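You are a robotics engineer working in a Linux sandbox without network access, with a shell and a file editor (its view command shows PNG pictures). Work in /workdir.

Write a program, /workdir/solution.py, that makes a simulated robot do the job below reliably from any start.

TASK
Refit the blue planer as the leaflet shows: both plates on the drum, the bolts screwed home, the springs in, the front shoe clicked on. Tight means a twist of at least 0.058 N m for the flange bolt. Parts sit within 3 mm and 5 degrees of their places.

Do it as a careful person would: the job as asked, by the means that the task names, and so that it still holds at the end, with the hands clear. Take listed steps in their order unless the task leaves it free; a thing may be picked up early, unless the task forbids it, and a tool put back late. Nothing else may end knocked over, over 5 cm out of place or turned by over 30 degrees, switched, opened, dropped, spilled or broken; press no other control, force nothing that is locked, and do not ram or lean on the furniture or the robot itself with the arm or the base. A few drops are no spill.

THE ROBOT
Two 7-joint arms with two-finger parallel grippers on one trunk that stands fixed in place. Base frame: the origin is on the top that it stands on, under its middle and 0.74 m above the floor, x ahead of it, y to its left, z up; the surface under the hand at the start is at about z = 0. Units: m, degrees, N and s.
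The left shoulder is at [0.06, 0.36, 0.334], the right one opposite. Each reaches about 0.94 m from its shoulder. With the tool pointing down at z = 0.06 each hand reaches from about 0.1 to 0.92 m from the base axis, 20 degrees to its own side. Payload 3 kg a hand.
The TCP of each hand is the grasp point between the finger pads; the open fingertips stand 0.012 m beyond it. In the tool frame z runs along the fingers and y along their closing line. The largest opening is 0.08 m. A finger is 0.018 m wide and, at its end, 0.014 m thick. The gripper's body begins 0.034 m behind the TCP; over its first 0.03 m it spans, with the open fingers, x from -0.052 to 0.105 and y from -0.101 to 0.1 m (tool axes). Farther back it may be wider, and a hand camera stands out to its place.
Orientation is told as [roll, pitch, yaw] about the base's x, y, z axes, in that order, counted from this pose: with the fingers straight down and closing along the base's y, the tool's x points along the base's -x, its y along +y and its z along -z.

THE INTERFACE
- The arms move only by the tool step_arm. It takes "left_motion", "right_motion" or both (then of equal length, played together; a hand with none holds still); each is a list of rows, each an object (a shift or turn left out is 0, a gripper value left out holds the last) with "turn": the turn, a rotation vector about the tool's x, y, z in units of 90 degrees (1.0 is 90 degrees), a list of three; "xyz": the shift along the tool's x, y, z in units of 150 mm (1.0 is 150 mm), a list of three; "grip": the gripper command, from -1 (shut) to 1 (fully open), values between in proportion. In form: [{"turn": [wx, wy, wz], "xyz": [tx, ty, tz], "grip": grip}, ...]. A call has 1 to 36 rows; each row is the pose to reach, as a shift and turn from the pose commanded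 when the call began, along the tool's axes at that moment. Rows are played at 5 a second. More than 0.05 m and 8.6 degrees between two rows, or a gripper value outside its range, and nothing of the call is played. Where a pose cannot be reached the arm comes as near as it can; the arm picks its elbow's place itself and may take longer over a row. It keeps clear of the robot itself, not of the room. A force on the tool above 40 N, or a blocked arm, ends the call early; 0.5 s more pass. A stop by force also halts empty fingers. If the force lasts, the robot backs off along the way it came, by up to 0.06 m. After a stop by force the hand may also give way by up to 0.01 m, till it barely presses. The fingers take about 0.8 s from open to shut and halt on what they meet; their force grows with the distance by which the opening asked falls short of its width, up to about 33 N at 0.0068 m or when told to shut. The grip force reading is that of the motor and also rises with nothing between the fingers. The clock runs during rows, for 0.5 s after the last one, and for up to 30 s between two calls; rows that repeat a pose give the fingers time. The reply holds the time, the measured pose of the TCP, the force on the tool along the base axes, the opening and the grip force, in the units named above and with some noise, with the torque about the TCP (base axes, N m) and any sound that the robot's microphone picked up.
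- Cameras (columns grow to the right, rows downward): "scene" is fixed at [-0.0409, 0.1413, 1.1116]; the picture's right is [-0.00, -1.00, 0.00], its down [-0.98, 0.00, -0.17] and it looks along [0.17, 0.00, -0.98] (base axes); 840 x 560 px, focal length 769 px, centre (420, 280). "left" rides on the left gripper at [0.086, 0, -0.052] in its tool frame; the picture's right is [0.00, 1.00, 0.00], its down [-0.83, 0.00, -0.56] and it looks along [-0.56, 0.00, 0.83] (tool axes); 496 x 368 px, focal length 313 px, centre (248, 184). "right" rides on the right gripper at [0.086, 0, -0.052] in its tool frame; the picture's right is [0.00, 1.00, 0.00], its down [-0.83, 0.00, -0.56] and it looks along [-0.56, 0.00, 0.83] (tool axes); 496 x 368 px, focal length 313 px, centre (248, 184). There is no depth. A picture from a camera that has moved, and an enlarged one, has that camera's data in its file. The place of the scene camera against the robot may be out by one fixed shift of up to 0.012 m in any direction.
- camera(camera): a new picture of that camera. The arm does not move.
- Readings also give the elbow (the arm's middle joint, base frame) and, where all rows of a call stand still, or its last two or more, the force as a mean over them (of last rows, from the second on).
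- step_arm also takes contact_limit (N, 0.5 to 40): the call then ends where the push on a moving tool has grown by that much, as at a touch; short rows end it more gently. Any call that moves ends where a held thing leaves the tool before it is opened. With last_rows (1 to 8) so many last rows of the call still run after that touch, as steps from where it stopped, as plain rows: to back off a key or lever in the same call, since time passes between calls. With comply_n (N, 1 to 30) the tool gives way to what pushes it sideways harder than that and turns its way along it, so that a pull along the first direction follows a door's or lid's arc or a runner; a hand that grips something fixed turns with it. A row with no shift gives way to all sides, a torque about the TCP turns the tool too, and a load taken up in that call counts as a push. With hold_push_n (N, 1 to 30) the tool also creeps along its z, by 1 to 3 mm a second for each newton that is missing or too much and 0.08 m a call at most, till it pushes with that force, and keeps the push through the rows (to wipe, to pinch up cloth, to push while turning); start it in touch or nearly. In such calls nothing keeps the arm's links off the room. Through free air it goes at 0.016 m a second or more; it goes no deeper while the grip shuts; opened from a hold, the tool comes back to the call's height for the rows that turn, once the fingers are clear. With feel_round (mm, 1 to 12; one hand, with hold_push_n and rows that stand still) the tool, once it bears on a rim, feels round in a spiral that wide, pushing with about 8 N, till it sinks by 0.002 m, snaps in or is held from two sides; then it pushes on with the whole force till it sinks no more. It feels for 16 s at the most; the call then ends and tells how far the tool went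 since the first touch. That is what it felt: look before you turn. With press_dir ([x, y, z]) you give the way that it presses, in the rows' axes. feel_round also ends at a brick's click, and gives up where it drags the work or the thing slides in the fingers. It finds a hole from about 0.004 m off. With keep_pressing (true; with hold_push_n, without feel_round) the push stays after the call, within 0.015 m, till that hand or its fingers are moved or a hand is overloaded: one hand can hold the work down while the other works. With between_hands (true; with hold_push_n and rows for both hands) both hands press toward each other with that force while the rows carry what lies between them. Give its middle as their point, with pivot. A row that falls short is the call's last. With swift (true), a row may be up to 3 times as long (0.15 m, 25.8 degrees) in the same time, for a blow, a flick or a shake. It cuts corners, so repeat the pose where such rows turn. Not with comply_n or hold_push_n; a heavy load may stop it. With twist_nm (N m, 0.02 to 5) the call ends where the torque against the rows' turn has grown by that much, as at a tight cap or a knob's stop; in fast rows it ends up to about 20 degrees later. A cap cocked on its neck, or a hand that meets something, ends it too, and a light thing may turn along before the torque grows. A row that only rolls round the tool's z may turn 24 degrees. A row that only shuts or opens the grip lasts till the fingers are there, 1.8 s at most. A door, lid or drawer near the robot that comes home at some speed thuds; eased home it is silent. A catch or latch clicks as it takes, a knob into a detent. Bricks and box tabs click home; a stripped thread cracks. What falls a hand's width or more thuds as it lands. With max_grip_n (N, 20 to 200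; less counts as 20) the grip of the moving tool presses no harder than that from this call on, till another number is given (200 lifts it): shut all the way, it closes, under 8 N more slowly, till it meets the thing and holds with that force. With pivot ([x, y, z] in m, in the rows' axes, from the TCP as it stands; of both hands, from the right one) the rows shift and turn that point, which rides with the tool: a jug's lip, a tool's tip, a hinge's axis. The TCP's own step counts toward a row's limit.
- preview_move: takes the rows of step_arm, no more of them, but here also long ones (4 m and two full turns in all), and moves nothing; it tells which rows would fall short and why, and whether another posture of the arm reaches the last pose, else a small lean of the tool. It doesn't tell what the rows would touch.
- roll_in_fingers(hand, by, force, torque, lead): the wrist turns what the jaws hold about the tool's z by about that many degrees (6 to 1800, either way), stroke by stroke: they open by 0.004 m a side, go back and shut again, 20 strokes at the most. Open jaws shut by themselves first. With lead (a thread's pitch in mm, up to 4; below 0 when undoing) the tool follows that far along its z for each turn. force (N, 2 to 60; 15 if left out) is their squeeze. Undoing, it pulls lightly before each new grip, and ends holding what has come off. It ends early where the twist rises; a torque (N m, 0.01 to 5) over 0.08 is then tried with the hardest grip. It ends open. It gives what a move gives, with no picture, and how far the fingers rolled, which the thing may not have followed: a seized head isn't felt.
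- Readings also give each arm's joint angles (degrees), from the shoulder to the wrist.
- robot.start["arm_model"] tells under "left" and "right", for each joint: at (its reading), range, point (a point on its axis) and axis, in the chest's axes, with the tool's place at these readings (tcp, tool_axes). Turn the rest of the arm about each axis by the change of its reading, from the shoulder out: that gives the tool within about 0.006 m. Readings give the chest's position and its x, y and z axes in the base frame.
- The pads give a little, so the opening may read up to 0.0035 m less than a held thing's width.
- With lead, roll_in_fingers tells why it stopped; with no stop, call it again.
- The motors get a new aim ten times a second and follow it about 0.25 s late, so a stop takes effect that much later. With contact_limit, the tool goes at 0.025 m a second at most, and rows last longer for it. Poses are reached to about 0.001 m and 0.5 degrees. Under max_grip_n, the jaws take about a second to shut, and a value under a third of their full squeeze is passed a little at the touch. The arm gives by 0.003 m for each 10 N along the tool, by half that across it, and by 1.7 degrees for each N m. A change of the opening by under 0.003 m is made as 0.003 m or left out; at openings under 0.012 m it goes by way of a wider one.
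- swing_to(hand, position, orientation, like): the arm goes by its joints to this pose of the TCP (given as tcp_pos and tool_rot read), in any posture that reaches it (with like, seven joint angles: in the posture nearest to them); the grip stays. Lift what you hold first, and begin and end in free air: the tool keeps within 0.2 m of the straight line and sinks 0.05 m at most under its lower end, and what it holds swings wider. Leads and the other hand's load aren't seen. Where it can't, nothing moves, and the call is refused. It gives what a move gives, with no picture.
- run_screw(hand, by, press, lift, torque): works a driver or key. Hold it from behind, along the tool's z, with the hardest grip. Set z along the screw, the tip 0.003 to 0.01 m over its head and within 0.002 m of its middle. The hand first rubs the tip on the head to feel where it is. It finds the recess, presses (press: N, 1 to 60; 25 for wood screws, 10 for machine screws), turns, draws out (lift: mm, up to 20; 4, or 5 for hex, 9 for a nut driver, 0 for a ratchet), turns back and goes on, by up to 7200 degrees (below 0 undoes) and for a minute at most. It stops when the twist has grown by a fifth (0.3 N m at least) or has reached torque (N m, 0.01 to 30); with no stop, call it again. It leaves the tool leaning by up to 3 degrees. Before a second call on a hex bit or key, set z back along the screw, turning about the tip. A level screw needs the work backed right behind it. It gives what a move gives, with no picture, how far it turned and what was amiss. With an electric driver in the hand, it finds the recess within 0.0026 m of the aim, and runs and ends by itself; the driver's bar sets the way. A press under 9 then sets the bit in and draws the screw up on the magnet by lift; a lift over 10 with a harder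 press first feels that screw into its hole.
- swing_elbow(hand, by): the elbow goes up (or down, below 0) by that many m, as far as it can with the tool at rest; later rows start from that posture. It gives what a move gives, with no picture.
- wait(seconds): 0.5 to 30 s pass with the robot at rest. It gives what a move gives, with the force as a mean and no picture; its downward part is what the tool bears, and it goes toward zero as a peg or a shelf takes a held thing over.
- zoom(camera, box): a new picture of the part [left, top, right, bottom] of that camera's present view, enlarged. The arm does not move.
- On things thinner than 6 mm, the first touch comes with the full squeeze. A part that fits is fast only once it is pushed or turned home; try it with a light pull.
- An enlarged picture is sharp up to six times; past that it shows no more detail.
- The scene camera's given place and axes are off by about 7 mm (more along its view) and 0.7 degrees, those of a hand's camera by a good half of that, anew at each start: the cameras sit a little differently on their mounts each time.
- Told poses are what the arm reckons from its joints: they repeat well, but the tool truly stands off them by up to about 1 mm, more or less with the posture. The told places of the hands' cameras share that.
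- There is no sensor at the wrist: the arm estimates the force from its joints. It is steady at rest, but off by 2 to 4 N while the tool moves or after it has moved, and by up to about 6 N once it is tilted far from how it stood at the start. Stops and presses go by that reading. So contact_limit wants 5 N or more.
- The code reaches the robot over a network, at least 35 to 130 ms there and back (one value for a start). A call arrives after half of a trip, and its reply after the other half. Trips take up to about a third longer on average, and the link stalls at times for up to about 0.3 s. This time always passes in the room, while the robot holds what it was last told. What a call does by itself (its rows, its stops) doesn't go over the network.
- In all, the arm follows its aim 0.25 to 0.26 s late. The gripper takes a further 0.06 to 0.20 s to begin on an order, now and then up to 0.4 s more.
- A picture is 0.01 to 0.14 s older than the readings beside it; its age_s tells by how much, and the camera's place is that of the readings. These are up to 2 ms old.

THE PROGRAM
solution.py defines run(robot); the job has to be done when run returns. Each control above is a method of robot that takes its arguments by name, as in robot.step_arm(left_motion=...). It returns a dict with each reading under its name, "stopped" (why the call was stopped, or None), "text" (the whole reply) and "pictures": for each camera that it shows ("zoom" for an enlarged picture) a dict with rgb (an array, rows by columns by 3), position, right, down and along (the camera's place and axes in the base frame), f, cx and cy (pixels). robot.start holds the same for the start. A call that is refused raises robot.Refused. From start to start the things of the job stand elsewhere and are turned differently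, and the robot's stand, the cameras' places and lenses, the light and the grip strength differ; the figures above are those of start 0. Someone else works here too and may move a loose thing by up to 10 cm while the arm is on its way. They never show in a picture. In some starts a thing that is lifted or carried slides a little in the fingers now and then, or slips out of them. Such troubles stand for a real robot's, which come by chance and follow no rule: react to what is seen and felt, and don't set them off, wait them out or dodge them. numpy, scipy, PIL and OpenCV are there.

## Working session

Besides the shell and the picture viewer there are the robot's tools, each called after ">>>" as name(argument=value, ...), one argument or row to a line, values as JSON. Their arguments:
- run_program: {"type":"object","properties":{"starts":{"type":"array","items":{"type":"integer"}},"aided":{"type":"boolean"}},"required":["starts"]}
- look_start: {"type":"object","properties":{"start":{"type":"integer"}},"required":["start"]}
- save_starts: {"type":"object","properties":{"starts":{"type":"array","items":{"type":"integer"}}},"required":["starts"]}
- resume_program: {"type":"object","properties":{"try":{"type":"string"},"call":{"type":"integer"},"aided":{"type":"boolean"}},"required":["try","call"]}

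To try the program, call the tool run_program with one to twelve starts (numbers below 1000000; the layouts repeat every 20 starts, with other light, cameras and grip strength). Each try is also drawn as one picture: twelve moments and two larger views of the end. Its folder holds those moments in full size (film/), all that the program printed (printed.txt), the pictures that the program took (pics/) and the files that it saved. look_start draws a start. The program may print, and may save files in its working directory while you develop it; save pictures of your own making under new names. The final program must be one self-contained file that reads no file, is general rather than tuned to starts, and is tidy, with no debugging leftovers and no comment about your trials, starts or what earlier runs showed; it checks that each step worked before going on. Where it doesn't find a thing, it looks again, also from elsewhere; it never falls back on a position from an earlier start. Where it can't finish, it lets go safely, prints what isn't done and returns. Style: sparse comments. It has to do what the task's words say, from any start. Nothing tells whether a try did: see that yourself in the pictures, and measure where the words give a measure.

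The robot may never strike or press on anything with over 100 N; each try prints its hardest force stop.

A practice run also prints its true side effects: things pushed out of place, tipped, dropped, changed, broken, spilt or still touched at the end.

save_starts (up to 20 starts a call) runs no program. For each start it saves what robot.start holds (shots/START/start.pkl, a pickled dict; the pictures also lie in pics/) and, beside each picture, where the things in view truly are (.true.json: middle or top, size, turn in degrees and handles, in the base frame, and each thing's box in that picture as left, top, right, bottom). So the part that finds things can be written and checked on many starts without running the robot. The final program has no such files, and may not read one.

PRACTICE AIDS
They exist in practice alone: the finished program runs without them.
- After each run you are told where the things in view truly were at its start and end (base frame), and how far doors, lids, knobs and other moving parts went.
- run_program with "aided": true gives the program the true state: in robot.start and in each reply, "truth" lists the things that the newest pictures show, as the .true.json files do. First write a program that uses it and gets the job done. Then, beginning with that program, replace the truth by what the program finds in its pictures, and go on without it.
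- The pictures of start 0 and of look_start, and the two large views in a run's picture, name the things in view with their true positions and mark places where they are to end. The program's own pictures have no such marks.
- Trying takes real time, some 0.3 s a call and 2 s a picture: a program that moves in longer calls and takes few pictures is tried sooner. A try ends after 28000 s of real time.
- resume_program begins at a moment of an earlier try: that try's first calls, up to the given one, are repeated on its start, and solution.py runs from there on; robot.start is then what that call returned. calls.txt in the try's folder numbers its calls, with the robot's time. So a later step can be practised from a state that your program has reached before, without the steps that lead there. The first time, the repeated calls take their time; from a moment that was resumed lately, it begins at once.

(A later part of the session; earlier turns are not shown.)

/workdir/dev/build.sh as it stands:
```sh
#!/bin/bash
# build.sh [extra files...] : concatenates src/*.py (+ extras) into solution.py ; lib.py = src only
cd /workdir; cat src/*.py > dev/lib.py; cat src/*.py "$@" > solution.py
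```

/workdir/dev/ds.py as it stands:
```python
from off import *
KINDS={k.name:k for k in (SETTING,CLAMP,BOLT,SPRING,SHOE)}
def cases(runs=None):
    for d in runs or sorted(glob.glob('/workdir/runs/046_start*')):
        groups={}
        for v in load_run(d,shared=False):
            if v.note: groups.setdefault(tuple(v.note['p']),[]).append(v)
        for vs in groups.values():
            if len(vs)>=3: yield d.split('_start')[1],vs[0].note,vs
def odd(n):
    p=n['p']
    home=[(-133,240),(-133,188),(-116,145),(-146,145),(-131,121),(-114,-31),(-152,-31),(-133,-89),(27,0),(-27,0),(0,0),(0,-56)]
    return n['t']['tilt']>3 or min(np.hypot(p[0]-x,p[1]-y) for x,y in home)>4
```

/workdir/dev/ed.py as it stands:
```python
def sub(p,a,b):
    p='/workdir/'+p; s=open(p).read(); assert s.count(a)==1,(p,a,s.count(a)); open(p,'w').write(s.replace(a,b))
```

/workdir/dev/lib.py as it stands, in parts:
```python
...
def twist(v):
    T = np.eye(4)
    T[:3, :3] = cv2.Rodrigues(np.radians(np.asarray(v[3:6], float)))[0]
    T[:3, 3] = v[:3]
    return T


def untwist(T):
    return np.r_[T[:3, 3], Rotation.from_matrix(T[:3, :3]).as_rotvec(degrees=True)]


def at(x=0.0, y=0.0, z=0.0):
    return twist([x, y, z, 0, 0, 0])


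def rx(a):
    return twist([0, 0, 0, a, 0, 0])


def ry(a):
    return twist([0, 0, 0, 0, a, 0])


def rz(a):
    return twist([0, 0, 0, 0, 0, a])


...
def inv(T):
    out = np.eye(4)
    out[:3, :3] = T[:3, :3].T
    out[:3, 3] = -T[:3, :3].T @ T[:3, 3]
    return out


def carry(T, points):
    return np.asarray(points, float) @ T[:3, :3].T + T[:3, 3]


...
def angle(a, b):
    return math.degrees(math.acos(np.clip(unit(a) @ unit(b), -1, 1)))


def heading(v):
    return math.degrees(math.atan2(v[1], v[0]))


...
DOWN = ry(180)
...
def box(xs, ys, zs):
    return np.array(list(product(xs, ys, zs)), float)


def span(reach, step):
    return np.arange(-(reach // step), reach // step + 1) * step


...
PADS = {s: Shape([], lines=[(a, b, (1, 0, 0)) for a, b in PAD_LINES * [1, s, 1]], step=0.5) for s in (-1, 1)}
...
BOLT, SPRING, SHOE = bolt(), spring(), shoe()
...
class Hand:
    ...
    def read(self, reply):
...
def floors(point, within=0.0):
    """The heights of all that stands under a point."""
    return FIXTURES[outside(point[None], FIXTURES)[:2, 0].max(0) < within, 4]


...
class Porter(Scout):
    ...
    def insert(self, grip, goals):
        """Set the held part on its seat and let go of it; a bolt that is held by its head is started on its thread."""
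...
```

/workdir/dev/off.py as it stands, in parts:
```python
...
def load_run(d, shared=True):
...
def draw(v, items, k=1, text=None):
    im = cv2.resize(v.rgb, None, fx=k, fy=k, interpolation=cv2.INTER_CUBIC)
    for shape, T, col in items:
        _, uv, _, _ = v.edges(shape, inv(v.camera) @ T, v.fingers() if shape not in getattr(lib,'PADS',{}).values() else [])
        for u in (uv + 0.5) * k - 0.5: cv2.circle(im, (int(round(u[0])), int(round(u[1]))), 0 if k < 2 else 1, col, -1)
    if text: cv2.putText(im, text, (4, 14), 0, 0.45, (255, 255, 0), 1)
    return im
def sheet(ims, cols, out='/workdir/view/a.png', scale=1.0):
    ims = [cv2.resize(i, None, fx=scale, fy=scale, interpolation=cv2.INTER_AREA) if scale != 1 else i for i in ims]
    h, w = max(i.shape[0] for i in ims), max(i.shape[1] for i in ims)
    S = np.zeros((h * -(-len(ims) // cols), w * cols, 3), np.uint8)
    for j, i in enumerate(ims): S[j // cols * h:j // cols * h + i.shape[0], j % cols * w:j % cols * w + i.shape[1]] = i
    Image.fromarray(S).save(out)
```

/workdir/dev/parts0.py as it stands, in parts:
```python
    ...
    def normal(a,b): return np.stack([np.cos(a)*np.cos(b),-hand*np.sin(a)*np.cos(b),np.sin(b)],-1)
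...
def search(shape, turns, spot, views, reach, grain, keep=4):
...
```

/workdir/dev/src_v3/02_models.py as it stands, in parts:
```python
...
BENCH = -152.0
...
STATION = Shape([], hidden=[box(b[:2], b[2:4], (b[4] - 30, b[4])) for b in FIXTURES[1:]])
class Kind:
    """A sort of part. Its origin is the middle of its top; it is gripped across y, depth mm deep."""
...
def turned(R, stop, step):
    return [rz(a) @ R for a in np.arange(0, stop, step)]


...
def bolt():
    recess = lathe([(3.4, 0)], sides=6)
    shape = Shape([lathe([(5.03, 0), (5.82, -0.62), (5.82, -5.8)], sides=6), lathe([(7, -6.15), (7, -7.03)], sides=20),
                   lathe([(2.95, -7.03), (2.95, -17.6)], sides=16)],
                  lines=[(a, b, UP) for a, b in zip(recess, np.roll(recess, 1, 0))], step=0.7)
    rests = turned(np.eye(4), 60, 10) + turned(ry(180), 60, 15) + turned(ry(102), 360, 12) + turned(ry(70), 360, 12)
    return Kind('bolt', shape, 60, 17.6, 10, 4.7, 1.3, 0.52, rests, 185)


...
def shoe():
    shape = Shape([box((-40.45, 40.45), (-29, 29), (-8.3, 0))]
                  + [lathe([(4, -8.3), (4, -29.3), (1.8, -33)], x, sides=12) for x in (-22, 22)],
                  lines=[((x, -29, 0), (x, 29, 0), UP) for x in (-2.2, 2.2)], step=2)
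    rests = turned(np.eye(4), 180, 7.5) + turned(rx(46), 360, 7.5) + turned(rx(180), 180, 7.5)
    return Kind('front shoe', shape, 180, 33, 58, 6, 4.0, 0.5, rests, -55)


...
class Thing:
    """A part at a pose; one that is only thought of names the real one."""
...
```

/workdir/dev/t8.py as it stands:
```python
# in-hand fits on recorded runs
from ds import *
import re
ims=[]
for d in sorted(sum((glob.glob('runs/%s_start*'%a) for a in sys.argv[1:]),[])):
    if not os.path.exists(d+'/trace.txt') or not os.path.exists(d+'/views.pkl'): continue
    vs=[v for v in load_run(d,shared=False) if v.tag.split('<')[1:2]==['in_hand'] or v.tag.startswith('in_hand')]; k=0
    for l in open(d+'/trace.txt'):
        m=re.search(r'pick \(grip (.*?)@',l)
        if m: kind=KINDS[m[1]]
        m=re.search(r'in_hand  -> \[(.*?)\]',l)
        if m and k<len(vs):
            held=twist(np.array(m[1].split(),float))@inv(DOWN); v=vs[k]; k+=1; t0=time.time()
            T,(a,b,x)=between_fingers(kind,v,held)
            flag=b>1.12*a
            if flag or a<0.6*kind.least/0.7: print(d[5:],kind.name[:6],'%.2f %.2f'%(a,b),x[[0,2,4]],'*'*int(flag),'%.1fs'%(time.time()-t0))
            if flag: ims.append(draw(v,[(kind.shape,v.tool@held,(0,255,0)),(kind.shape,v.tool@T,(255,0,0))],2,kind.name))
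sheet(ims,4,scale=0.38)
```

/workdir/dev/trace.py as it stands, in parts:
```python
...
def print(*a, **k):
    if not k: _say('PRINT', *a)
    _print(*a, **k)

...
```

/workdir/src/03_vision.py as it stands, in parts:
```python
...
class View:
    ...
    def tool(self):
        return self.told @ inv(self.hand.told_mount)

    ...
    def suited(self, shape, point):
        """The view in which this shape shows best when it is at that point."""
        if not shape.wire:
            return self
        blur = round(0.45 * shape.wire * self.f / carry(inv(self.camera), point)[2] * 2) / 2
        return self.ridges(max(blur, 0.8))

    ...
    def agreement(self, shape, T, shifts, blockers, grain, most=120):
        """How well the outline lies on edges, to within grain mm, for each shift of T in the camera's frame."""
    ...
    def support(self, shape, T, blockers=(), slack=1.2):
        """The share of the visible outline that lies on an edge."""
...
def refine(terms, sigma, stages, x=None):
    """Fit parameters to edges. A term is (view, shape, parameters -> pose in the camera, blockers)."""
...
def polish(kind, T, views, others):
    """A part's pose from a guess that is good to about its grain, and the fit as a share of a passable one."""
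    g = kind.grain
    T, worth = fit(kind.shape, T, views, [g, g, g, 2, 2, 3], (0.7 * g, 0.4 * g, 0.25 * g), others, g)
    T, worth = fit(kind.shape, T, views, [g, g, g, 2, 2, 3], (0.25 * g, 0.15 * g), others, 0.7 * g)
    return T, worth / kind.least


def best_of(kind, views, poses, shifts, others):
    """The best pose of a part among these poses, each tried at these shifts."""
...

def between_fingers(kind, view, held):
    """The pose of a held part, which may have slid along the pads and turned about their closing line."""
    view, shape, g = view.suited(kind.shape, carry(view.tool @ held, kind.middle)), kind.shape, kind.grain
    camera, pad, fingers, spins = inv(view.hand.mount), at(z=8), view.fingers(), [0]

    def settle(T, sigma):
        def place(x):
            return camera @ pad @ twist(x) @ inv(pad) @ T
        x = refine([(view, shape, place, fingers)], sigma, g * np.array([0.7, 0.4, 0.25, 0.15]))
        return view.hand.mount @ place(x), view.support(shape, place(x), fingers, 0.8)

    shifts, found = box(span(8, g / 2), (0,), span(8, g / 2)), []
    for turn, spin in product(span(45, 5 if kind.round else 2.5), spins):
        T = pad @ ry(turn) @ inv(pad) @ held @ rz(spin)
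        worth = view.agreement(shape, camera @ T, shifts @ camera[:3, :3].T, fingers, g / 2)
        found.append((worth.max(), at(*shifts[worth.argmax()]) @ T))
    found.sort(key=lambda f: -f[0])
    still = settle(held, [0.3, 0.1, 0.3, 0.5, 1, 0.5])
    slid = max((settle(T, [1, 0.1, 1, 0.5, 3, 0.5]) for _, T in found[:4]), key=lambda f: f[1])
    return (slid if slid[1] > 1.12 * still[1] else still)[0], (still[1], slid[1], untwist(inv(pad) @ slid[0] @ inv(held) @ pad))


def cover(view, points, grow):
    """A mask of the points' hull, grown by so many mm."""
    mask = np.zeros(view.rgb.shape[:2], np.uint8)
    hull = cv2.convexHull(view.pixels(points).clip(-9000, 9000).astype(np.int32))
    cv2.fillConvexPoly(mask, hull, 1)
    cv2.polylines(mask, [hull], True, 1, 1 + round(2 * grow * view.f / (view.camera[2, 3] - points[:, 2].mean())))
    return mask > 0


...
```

View /workdir/view/a.png

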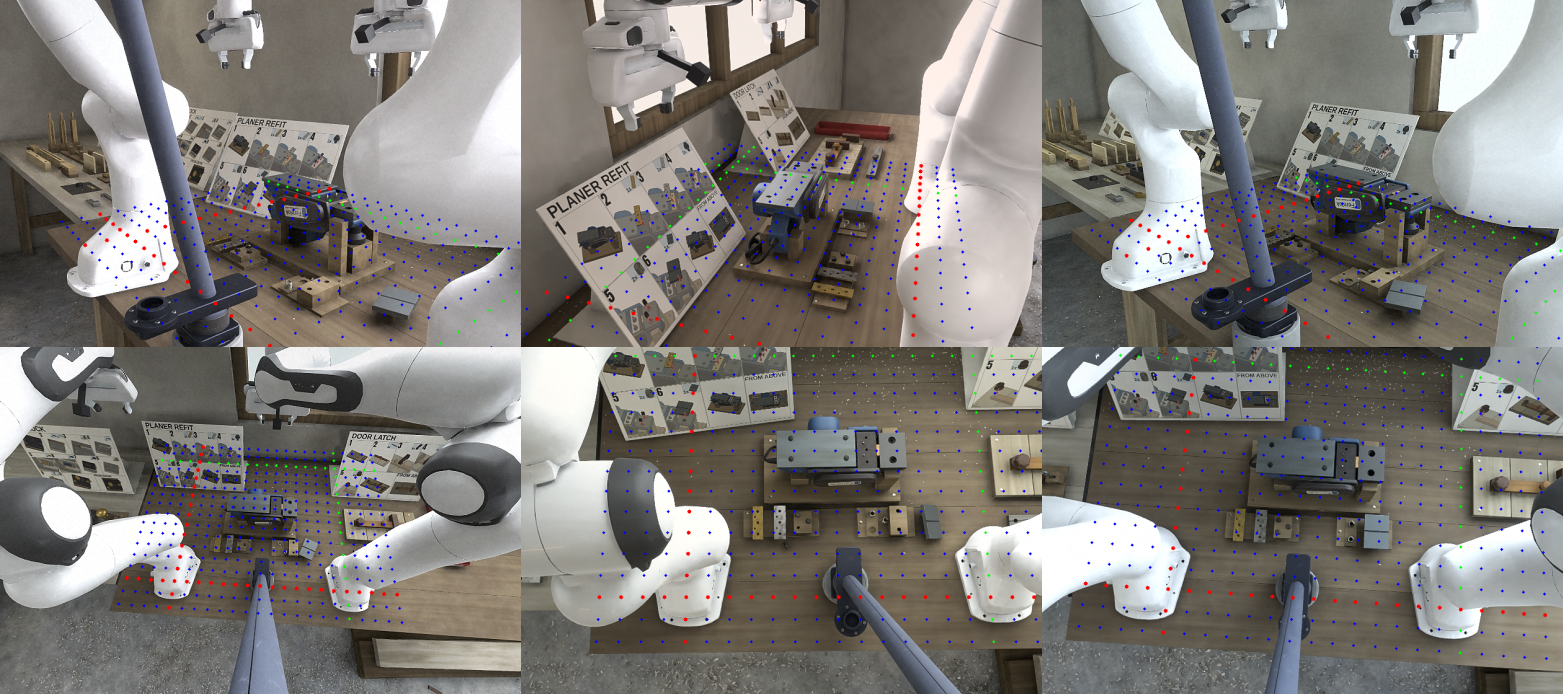

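```bash
cd /workdir && python dev/t8.py 045 043
```

```text
043_start12 spring 0.47 0.71 [  5.97  -4.24 -45.07] * 0.4s
045_start1 clamp  0.28 0.95 [0.38 4.28 0.78] * 0.4s
045_start1 bolt 0.46 0.55 [-3.65  2.25  4.46] * 0.5s
045_start1 bolt 0.29 0.71 [-3.98  5.59  2.31] * 0.5s
045_start10 bolt 0.55 0.70 [ 0.48 -1.32  2.46] * 0.3s
045_start10 spring 0.44 0.53 [-0.79  0.13 24.  ] * 0.4s
045_start11 bolt 0.47 0.72 [ 0.21 -1.07  3.43] * 0.3s
045_start11 bolt 0.42 0.69 [-0.05  1.2  -1.21] * 0.3s
045_start11 spring 0.43 0.60 [-3.36 -0.15  1.56] * 0.4s
045_start11 spring 0.16 0.55 [ 0.16 -2.09  3.94] * 0.4s
045_start11 spring 0.18 0.51 [-3.61 -2.   27.21] * 0.4s
045_start2 spring 0.18 0.61 [ 0.29 -1.97 -0.27] * 0.4s
045_start3 spring 0.20 0.52 [-2.37  0.24 -0.5 ] * 0.4s
045_start3 spring 0.34 0.57 [ -8.39   7.6  -23.74] * 0.3s
045_start4 spring 0.40 0.60 [ -2.18   0.37 -41.07] * 0.4s
045_start4 spring 0.39 0.48 [-0.45 -0.5  -0.27] * 0.4s
045_start5 bolt 0.51 0.73 [ 1.44 -0.43 -6.46] * 0.3s
045_start5 spring 0.28 0.43 [-2.49  1.03 -0.36] * 0.4s
045_start5 spring 0.44 0.50 [-6.69  7.02  7.12] * 0.4s
```

View /workdir/view/a.png

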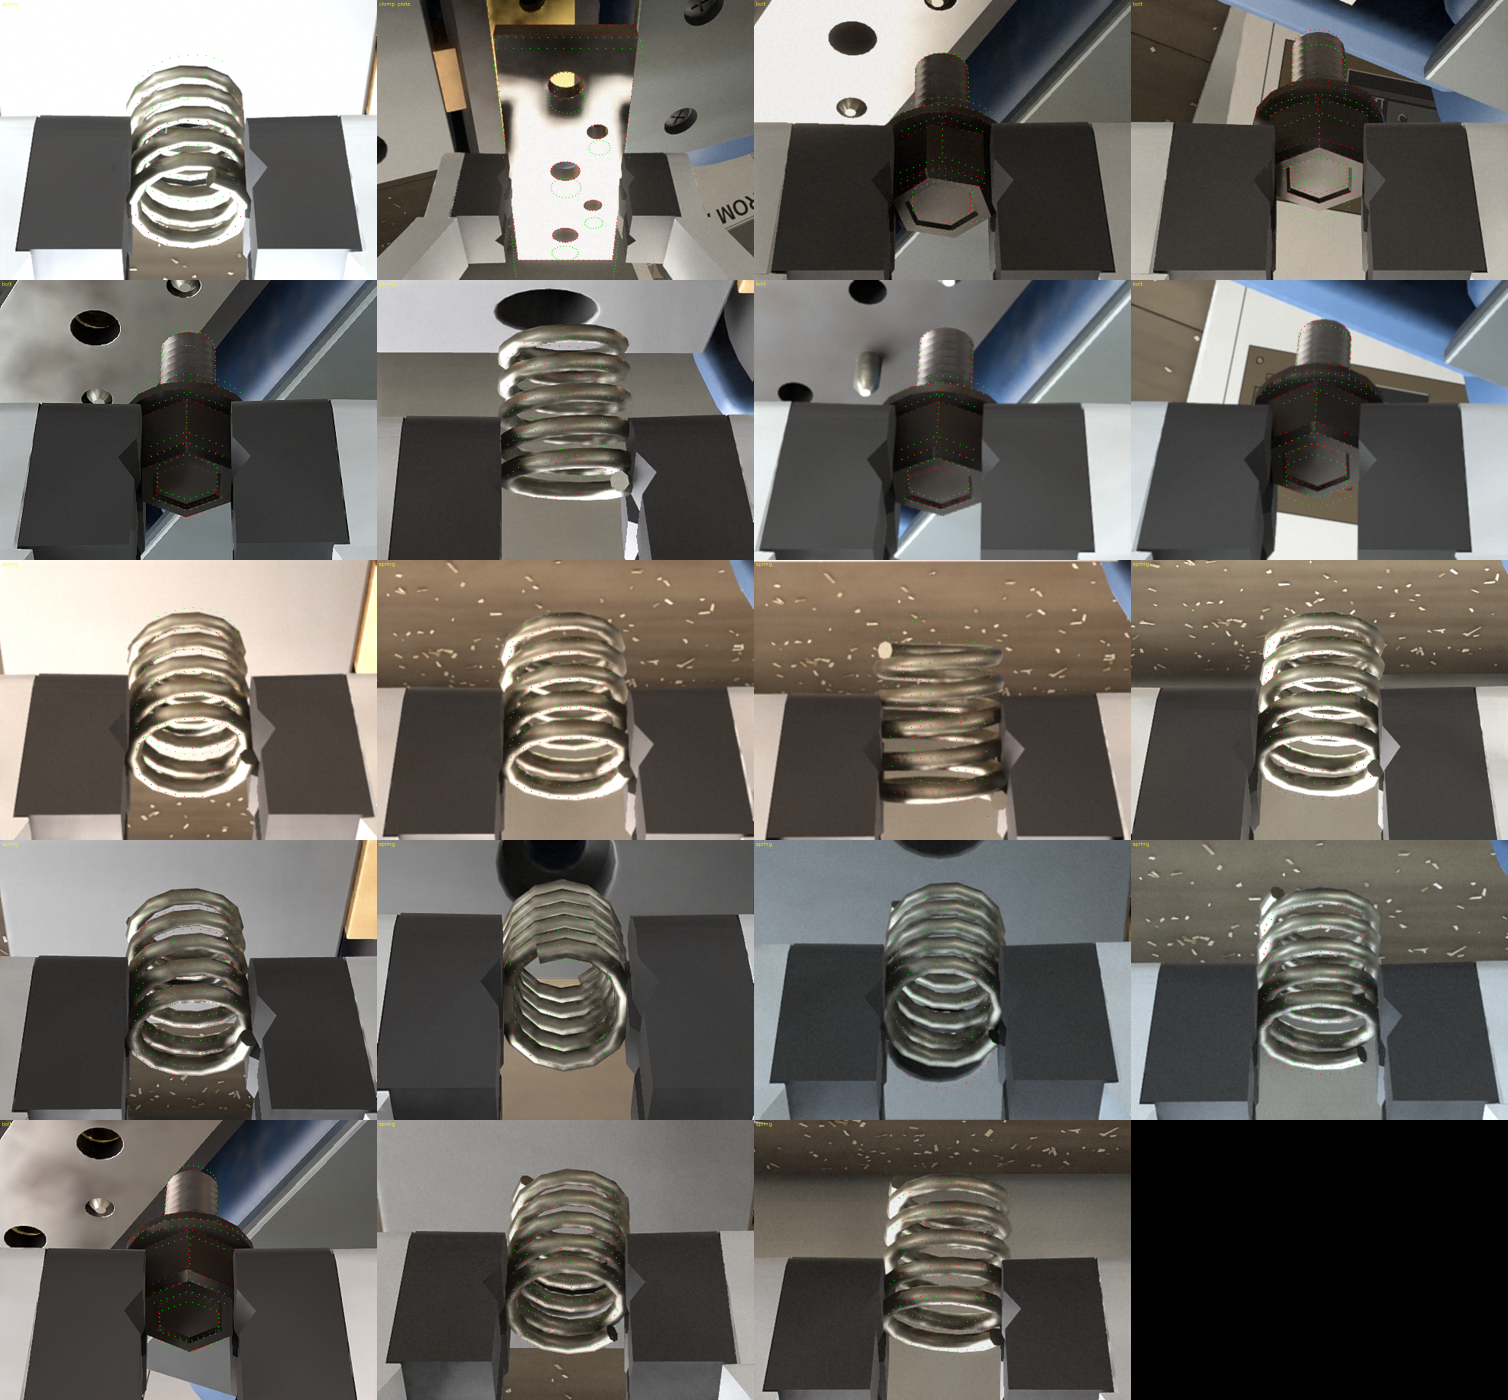

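```bash
cd /workdir && grep -E "pick|in_hand|insert|inspect" runs/045_start1/trace.txt | sed -n 5,20p | cut -c1-230; cat > /tmp/t3.py <<'E'
import sys; sys.path.insert(0,'/workdir/dev')
from ds import *
import re
ims=[]
d='runs/045_start1'
vs=[v for v in load_run(d,shared=False) if 'in_hand' in v.tag]; k=0
for l in open(d+'/trace.txt'):
    m=re.search(r'pick \(grip (.*?)@',l)
    if m: kind=KINDS[m[1]]
    m=re.search(r'in_hand  -> \[(.*?)\]',l)
    if m and k<len(vs):
        held=twist(np.array(m[1].split(),float))@inv(DOWN); v=vs[k]; k+=1
        if kind is BOLT:
            T,(a,b,x)=between_fingers(kind,v,held); print(untwist(held@DOWN),untwist(T@DOWN),v.opening,a,b)
            ims.append(draw(v,[(kind.shape,v.tool@T,(255,0,0))]+[(PADS[s],v.tool@at(y=s*v.opening/2),(0,255,255)) for s in (-1,1)],2,kind.name))
sheet([np.clip(i*1.8,0,255).astype(np.uint8) for i in ims],3,scale=0.55)
E
python /tmp/t3.py
```

```text
  171 pick (grip clamp plate@[-133.4  188.1 -130.1] yaw 0 tilt 0 err [ -0.8   0.4 -30.8] tilt 0 tool [-133.4  188.1 -121.8   -0.    -0.     0.1] o 32.6) -> None  [0s] 
  175 in_hand  -> [-0.   0.1  6.5 -0.  -1.3  0.4]  [0s] (array([-0.09,  0.06,  0.  , -0.04, -1.3 ,  0.35]), 0.40306146358726175)
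  181 insert  -> None  [0s] 
  186 inspect  -> clamp plate@[-0.7  0.   4.4] yaw -1 tilt 0 err [-0.5  0.5  0.8] tilt 0 [1.37] [38s] 
  202 pick (grip bolt@[-116.5  145.1 -130.3] yaw -0 tilt 0 err [14.8 24.5  0.1] tilt 0 tool [-116.5  145.1 -114.2    0.     0.     8.9] o 17.0) -> None  [0s] 
  206 in_hand  -> [-0.2 -0.   7.1 -0.1 -2.7 -0. ]  [0s] (array([-0.28, -0.04, -0.21, -0.07, -2.66, -0.03]), 0.887218524984237)
  218 insert  -> None  [0s] 
  224 inspect  -> bolt@[-26.8  -0.    8.2] yaw 29 tilt 0 err [0.  0.3 0.6] tilt 0 [1.56] [1s] 
  240 pick (grip bolt@[-131.4  121.1 -129.6] yaw 0 tilt 0 err [ 14.4 -23.6   0.6] tilt 0 tool [-131.4  121.1 -113.5   -0.     0.    -9. ] o 17.0) -> None  [0s] 
  245 in_hand  -> [-0.  -0.   7.3  0.1  0.3  0. ]  [0s] (array([-0.03, -0.02, -0.02,  0.14,  0.28,  0.02]), 0.5781968934911081)
  257 insert  -> None  [0s] 
  265 inspect  -> bolt@[26.7 -0.   8.8] yaw 30 tilt 0 err [-0.2  0.3  1.1] tilt 0 [1.55] [1s] 
  281 pick (grip bolt@[-146.2  145.  -129.9] yaw -0 tilt 0 err [ -0.2   0.3 -31.7] tilt 0 tool [-146.2  145.  -113.8   -0.     0.    -0.1] o 17.0) -> None  [0s] 
  287 in_hand  -> [-0.1 -0.   7.1 -0.2 -0.  -0.1]  [0s] (array([-0.08, -0.02, -0.21, -0.21, -0.02, -0.13]), 1.5187424757423855)
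  299 insert  -> None  [0s] 
  306 inspect  -> bolt@[-0.2  0.   8.7] yaw 30 tilt 0 err [-0.2  0.4  1. ] tilt 0 [1.59] [1s] 
[-0.2  0.   7.1 -0.1 -2.7  0. ] [-3.92 -0.03  9.37  0.28  1.76  0.02] 9.6 0.45947885354109874 0.5464001464963774
[0.  0.  7.3 0.1 0.3 0. ] [-4.01 -0.05 12.89  0.38  2.61  0.09] 9.0 0.28859244674651147 0.7139748305258932
[-0.1  0.   7.1 -0.2  0.  -0.1] [-0.07 -0.03  7.08 -0.24 -0.03 -0.19] 9.0 0.7742316427146441 0.7521032181870582
```

View /workdir/view/a.png

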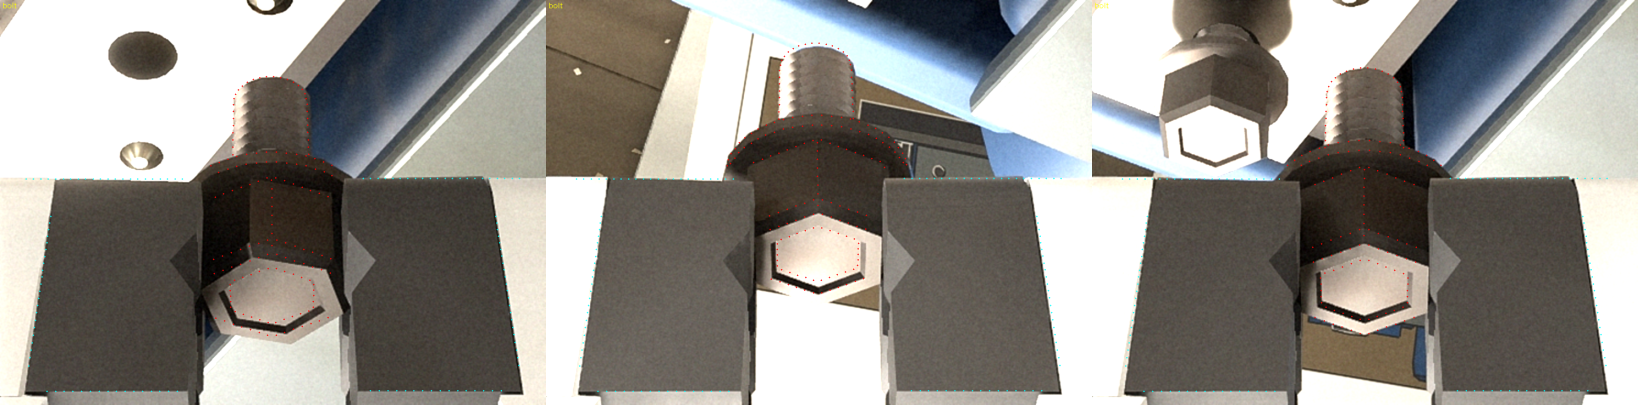

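```bash
cd /workdir && python - <<'E'
import sys; sys.path.insert(0,'dev')
p='src/03_vision.py'
s=open(p).read()
a=s.index('def between_fingers('); b=s.index('def cover(')
s=s[:a]+'''def between_fingers(kind, view, held):
    """The pose of a held part. One picture hardly tells depth, so a slide is taken to be along the fingers."""
    view, shape, g = view.suited(kind.shape, carry(view.tool @ held, kind.middle)), kind.shape, kind.grain
    camera, pad, fingers = inv(view.hand.mount), at(z=8), view.fingers()
    shifts, found = box(span(g, g / 2), (0,), span(5, g / 3) + 2), []
    price = np.array([0.05, 0, 0.012, 0, 0.008 if kind is SPRING else 0.004, 0])

    def settle(T):
        def place(x):
            return camera @ pad @ twist(x[:5].tolist() + [0]) @ inv(pad) @ T @ rz(x[5])
        x = refine([(view, shape, place, fingers)], [0.15, 0.1, 1, 0.5, 1.5, 3 if kind.round else 0.5],
                   g * np.array([0.7, 0.4, 0.25, 0.15]))
        T = view.hand.mount @ place(x)
        slide = np.r_[carry(T @ inv(held), pad[:3, 3]) - pad[:3, 3], 0, angle(T[:3, 2], held[:3, 2]), 0]
        return view.support(shape, place(x), fingers, 0.8) - price @ abs(slide), T, slide

    for turn, spin in product(span(24, 4), {BOLT: range(-20, 31, 10), SPRING: range(0, 360, 60)}.get(kind, (0,))):
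        T = pad @ ry(turn) @ inv(pad) @ held @ rz(spin)
        worth = view.agreement(shape, camera @ T, shifts @ camera[:3, :3].T, fingers, g / 2)
        worth -= abs(shifts) @ price[:3] + abs(turn) * price[4]
        found.append((worth.max(), at(*shifts[worth.argmax()]) @ T))
    found.sort(key=lambda f: -f[0])
    worth, T, slide = max(map(settle, [held] + [T for _, T in found[:4]]), key=lambda f: f[0])
    return T, (worth, slide)


'''+s[b:]
open(p,'w').write(s)
p='dev/t8.py'
s=open(p).read()
s=s.replace("T,(a,b,x)=","T,(a,x)=").replace("flag=b>1.12*a","flag=abs(x[0])>0.5 or abs(x[2])>1 or x[4]>3").replace("'%.2f %.2f'%(a,b)","'%.2f'%a")
open(p,'w').write(s)
E
dev/build.sh; python dev/t8.py 045 043
```

```text
043_start12 spring 0.47 [-0.03 -3.13  0.19] * 0.5s
043_start12 spring 0.54 [ 0.04 -2.25  1.83] * 0.4s
045_start1 clamp  0.85 [0.15 4.47 0.65] * 0.2s
045_start1 bolt 0.49 [-0.06 -0.77  3.05] * 0.3s
045_start1 bolt 0.65 [-0.03  1.9   0.81] * 0.3s
045_start10 bolt 0.57 [ 0.11 -1.    2.65] * 0.3s
045_start10 bolt 0.44 [0.14 0.27 1.74]  0.3s
045_start11 bolt 0.65 [-0.01 -0.88  3.53] * 0.4s
045_start11 bolt 0.44 [-0.15  2.29  4.88] * 0.3s
045_start11 spring 0.49 [-0.09 -2.72  0.59] * 0.5s
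045_start11 spring 0.43 [-0.55 -1.47  0.06] * 0.4s
045_start11 spring 0.20 [ 0.03 -2.9  11.54] * 0.4s
045_start2 spring 0.58 [ 0.54 -2.76  0.05] * 0.3s
045_start2 spring 0.56 [ 0.05 -1.78  0.49] * 0.3s
045_start5 bolt 0.67 [-0.03  0.69  5.53] * 0.3s
```

```bash
cd /workdir && python - <<'E'
import sys; sys.path.insert(0,'dev')
from ed import sub
p='src/03_vision.py'
sub(p,"span(5, g / 3) + 2), []","span(3.7, g / 3) + 2.3), []")
sub(p,"product(span(24, 4),","product(span(36, 4),")
sub(p,'''        found.append((worth.max(), at(*shifts[worth.argmax()]) @ T))
    found.sort(key=lambda f: -f[0])
    return max((polish(kind, T, views, others) for _, T in found[:5]), key=lambda f: f[1])
''','''        worth[carry(T, kind.shape.corners)[:, 2].min() + shifts[:, 2] < BENCH - 1 - kind.grain] = -1
        found.append((worth.max(), at(*shifts[worth.argmax()]) @ T))
    found.sort(key=lambda f: -f[0])
    return max((polish(kind, T, views, others) for _, T in found[:6]), key=lambda f: f[1])


def tumbled(kind, T, views, others):
    """The best pose of a part near T, whichever way it has come to lie."""
    middle = at(*carry(T, kind.middle))
    if kind.round:
        turns = [rz(yaw) @ ry(tilt) @ rz(spin) for tilt in range(0, 181 if kind is BOLT else 91, 15)
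                 for yaw in np.linspace(0, 360, max(1, round(24 * math.sin(math.radians(tilt)))), endpoint=False)
                 for spin in ((0, 20, 40) if kind is BOLT else (0, 120, 240))]
    else:
        turns = [inv(middle) @ T @ at(*kind.middle) @ rz(yaw) @ ry(a) @ rx(b)
                 for yaw, a, b in product(range(0, kind.symmetry, 180), span(49, 7), span(48, 12))]
    steps = span(3.1, 1) * kind.grain
    return best_of(kind, views, [middle @ R @ at(*-kind.middle) for R in turns], box(steps, steps, 5 / 3 * steps), others)
''')
p='src/02_models.py'
sub(p,"    rests = turned(np.eye(4), 180, 7.5) + turned(rx(46), 360, 7.5) + turned(rx(180), 180, 7.5)\n    return Kind('front shoe', shape, 180, 33, 58, 6, 4.0, 0.5, rests, -55)",
"    rests = [T for R in (np.eye(4), rx(180)) for T in turned(R, 180, 7.5)]\n    rests += [T for R in (rx(46), ry(56), rx(90), ry(90)) for T in turned(R, 360, 7.5)]\n    return Kind('front shoe', shape, 180, 33, 58, 6, 4.0, 0.61, rests, -55)")
sub(p,"turned(ry(102), 360, 12) + turned(ry(70), 360, 12)","[\n        T for tilt in (67, 102) for spin in (0, 30) for T in turned(ry(tilt) @ rz(spin), 360, 12)]")
E
dev/build.sh; cat > dev/t5.py <<'E'
from ds import *
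ims=[]; rng=np.random.default_rng(int(sys.argv[2]) if len(sys.argv)>2 else 0)
for s,n,vs in cases():
    if not odd(n) or not any(k in n['kind'] for k in sys.argv[1].split(',')): continue
    kind=KINDS[n['kind']]; others=[(STATION,np.eye(4),-1)]
    views=vs[1:3]
    spot=n['p']+rng.normal(0,1.5,3); spot[2]=max(floors(spot,6).max()+2,-138)
    length=18 if kind.round else 82
    steps = span(max(4 + 2 * kind.grain, length / 2 - kind.radius / 2 - 20 * (length > 40)), kind.grain)
    t0=time.time()
    T,w=best_of(kind,views,[at(*spot)@R for R in kind.rests],box(steps,steps,span(14,kind.grain)),others); t1=time.time()
    T2,w2=tumbled(kind,T,views,others)
    a,b=Thing(kind,T),Thing(kind,T2)
    print('%2s %-7s %s t%3d | %.2f t%3.0f e%s | %.2f t%3.0f e%s  %.0f+%.0fs'%(s,kind.name[:7],n['p'].round(),n['t']['tilt'],w,a.tilt,(a.middle-n['p']).round(),w2,b.tilt,(b.middle-n['p']).round(),t1-t0,time.time()-t1),flush=True)
    if max(w,w2)<1.25:
      for v in views: ims.append(draw(v,[(kind.shape,T2 if w2>w else T,(255,0,0))],2))
if ims: sheet(ims,4,'/workdir/view/%s.png'%sys.argv[1][0],scale=0.38)
E
(python dev/t5.py bolt,shoe,plate > /tmp/a.txt 2>&1 & python dev/t5.py spring > /tmp/b.txt 2>&1; wait); cat /tmp/a.txt /tmp/b.txt | tr -s ' '
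```

```text
 1 setting [-18. 34. 14.] t 0 | 1.40 t 1 e[-0. 0. 1.] | 1.40 t 1 e[-0. 0. 1.] 3+6s
 1 front s [-119. -182. -135.] t180 | 1.51 t180 e[-2. -0. -0.] | 1.51 t180 e[-2. -0. -0.] 6+4s
10 setting [-100. 183. -127.] t 0 | 1.31 t 0 e[ 0. -0. -0.] | 1.32 t 2 e[ 0. -0. -0.] 3+5s
10 bolt [ 56. -169. -146.] t 67 | 1.47 t 68 e[ 0. -1. -0.] | 1.12 t 72 e[ 0. -1. -1.] 12+9s
14 setting [-29. 53. 14.] t 0 | 1.39 t 0 e[0. 0. 0.] | 1.39 t 1 e[0. 0. 0.] 3+7s
14 clamp p [-117. 175. -131.] t 4 | 1.36 t 4 e[ 1. -0. 0.] | 1.36 t 4 e[ 1. -0. 0.] 4+7s
14 bolt [ -96. 92. -143.] t 0 | 1.51 t 0 e[-0. 1. 0.] | 1.51 t 0 e[-0. 1. 0.] 13+13s
15 setting [ -73. 121. -119.] t134 | 0.23 t 1 e[ 5. -1. 106.] | 0.34 t 19 e[ 4. -4. 96.] 3+7s
15 bolt [-184. 80. -143.] t180 | 1.53 t180 e[0. 0. 0.] | 1.52 t180 e[-0. 0. 0.] 15+15s
15 front s [-136. -179. -135.] t 0 | 1.46 t 0 e[ 0. 1. -1.] | 1.46 t 0 e[ 0. 1. -1.] 9+6s
19 setting [-120. 218. -134.] t 9 | 1.39 t 8 e[-1. -0. 0.] | 1.39 t 6 e[-1. -0. 0.] 4+6s
24 bolt [-119. 64. -144.] t180 | 1.29 t179 e[ 0. 1. -0.] | 1.30 t179 e[ 0. 1. -0.] 14+15s
 9 setting [ 2. -2. 6.] t166 | 1.41 t 13 e[ 0. 1. -0.] | 1.41 t 14 e[0. 1. 0.] 4+8s
 9 bolt [-225. 149. -143.] t180 | 1.39 t180 e[0. 1. 0.] | 1.38 t179 e[0. 1. 0.] 13+10s
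 9 bolt [-107. 7. -144.] t109 | 0.64 t178 e[-0. 6. -1.] | 0.65 t164 e[ 0. 7. -1.] 6+4s
 9 bolt [-140. 9. -143.] t179 | 0.97 t180 e[-2. 3. 5.] | 1.54 t178 e[ 0. 0. -0.] 6+5s
 1 spring [ -70. -47. -128.] t 90 | 1.64 t 89 e[-3. -0. 1.] | 1.77 t 91 e[ 0. -0. -2.] 6+9s
 1 spring [ -90. -38. -142.] t 90 | 1.75 t 90 e[-2. 1. 1.] | 1.74 t 90 e[-3. 1. 1.] 5+8s
10 spring [-195. -17. -146.] t 90 | 1.82 t 90 e[-1. -0. 1.] | 1.95 t 90 e[-0. -0. 1.] 5+8s
14 spring [ -18. -297. -146.] t 90 | 1.50 t 90 e[ 1. -2. 1.] | 1.52 t 90 e[ 1. -1. 1.] 4+7s
14 spring [ 148. -60. -146.] t 90 | 1.77 t 90 e[-1. -1. 1.] | 1.69 t 91 e[ 0. -0. 1.] 6+10s
15 spring [-128. -41. -134.] t 0 | 2.01 t 0 e[1. 1. 2.] | 2.01 t 0 e[1. 1. 2.] 6+11s
19 spring [ 221. -214. -146.] t 90 | 1.59 t 90 e[-0. 1. 0.] | 1.59 t 90 e[1. 0. 0.] 6+10s
19 spring [-112. 56. -146.] t 90 | 1.67 t 91 e[ 3. 1. -2.] | 1.79 t 89 e[1. 1. 1.] 7+12s
22 spring [ -80. -45. -126.] t 0 | 2.18 t 2 e[ 0. -1. 1.] | 2.18 t 1 e[ 0. -1. 1.] 6+11s
22 spring [-142. -10. -137.] t105 | 1.43 t 91 e[ 2. 0. -0.] | 1.44 t 91 e[ 2. 0. -0.] 6+10s
24 spring [-149. 22. -144.] t 0 | 2.04 t 1 e[ 1. -1. 1.] | 2.04 t 1 e[ 1. -1. 1.] 5+11s
24 spring [ -66. -41. -126.] t 0 | 2.13 t 3 e[ 0. -1. 2.] | 2.13 t 3 e[ 0. -1. 2.] 6+12s
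 9 spring [-23. -55. -3.] t 47 | 1.66 t 5 e[ 1. -0. -4.] | 1.97 t 46 e[-0. -0. 2.] 5+10s
 9 spring [ -37. -259. -146.] t 90 | 1.30 t 89 e[-0. 0. 1.] | 1.34 t 89 e[ 0. -1. 1.] 6+11s
```

```bash
cd /workdir && cat > /tmp/t3.py <<'E'
import sys; sys.path.insert(0,'/workdir/dev')
from ds import *
for s,n,vs in cases(['runs/046_start9']):
    if n['t']['tilt']==109:
        kind=BOLT; others=[(STATION,np.eye(4),-1)]; print(n['t'],[v.rgb.mean() for v in vs])
        best=None
        for pair in ((1,2),(1,3),(2,3),(1,2,3)):
            views=[vs[i] for i in pair if i<len(vs)]
            T,w=tumbled(kind,at(*n['p'])@at(*-kind.middle),views,others); t=Thing(kind,T); print(pair,'%.2f'%w,t.tilt,t.middle-n['p'],heading(T[:3,2]))
            if best is None or w>best[1]: best=T,w
        ims=[draw(v,[(kind.shape,best[0],(255,0,0))] if k else [],2) for k,v in enumerate(vs)]
        sheet([np.clip(255*(i/255)**0.6,0,255).astype(np.uint8) for i in ims],2,scale=0.6)
E
python /tmp/t3.py
```

```text
{'name': 'flange bolt', 'centre': [0.27, -0.133, 0.008], 'size': [0.014, 0.014, 0.018], 'yaw': 94.0, 'tilt': 109, 'foot_top_z': [-0.002, 0.017]} [np.float64(94.66621376811594), np.float64(78.7815330615942), np.float64(85.06102807971014), np.float64(92.43877651647966)]
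(1, 2) 1.46 109.4860391459724 [ 0.29  0.18 -0.29] 93.44696361445298
(1, 3) 1.43 109.41354569721625 [ 0.29  0.15 -1.22] 93.55656600662
(2, 3) 1.00 121.11044992264998 [-0.78  0.38  0.78] 95.54843845408817
(1, 2, 3) 1.44 109.40387444275997 [ 0.31  0.18 -0.8 ] 93.41633091456829
```

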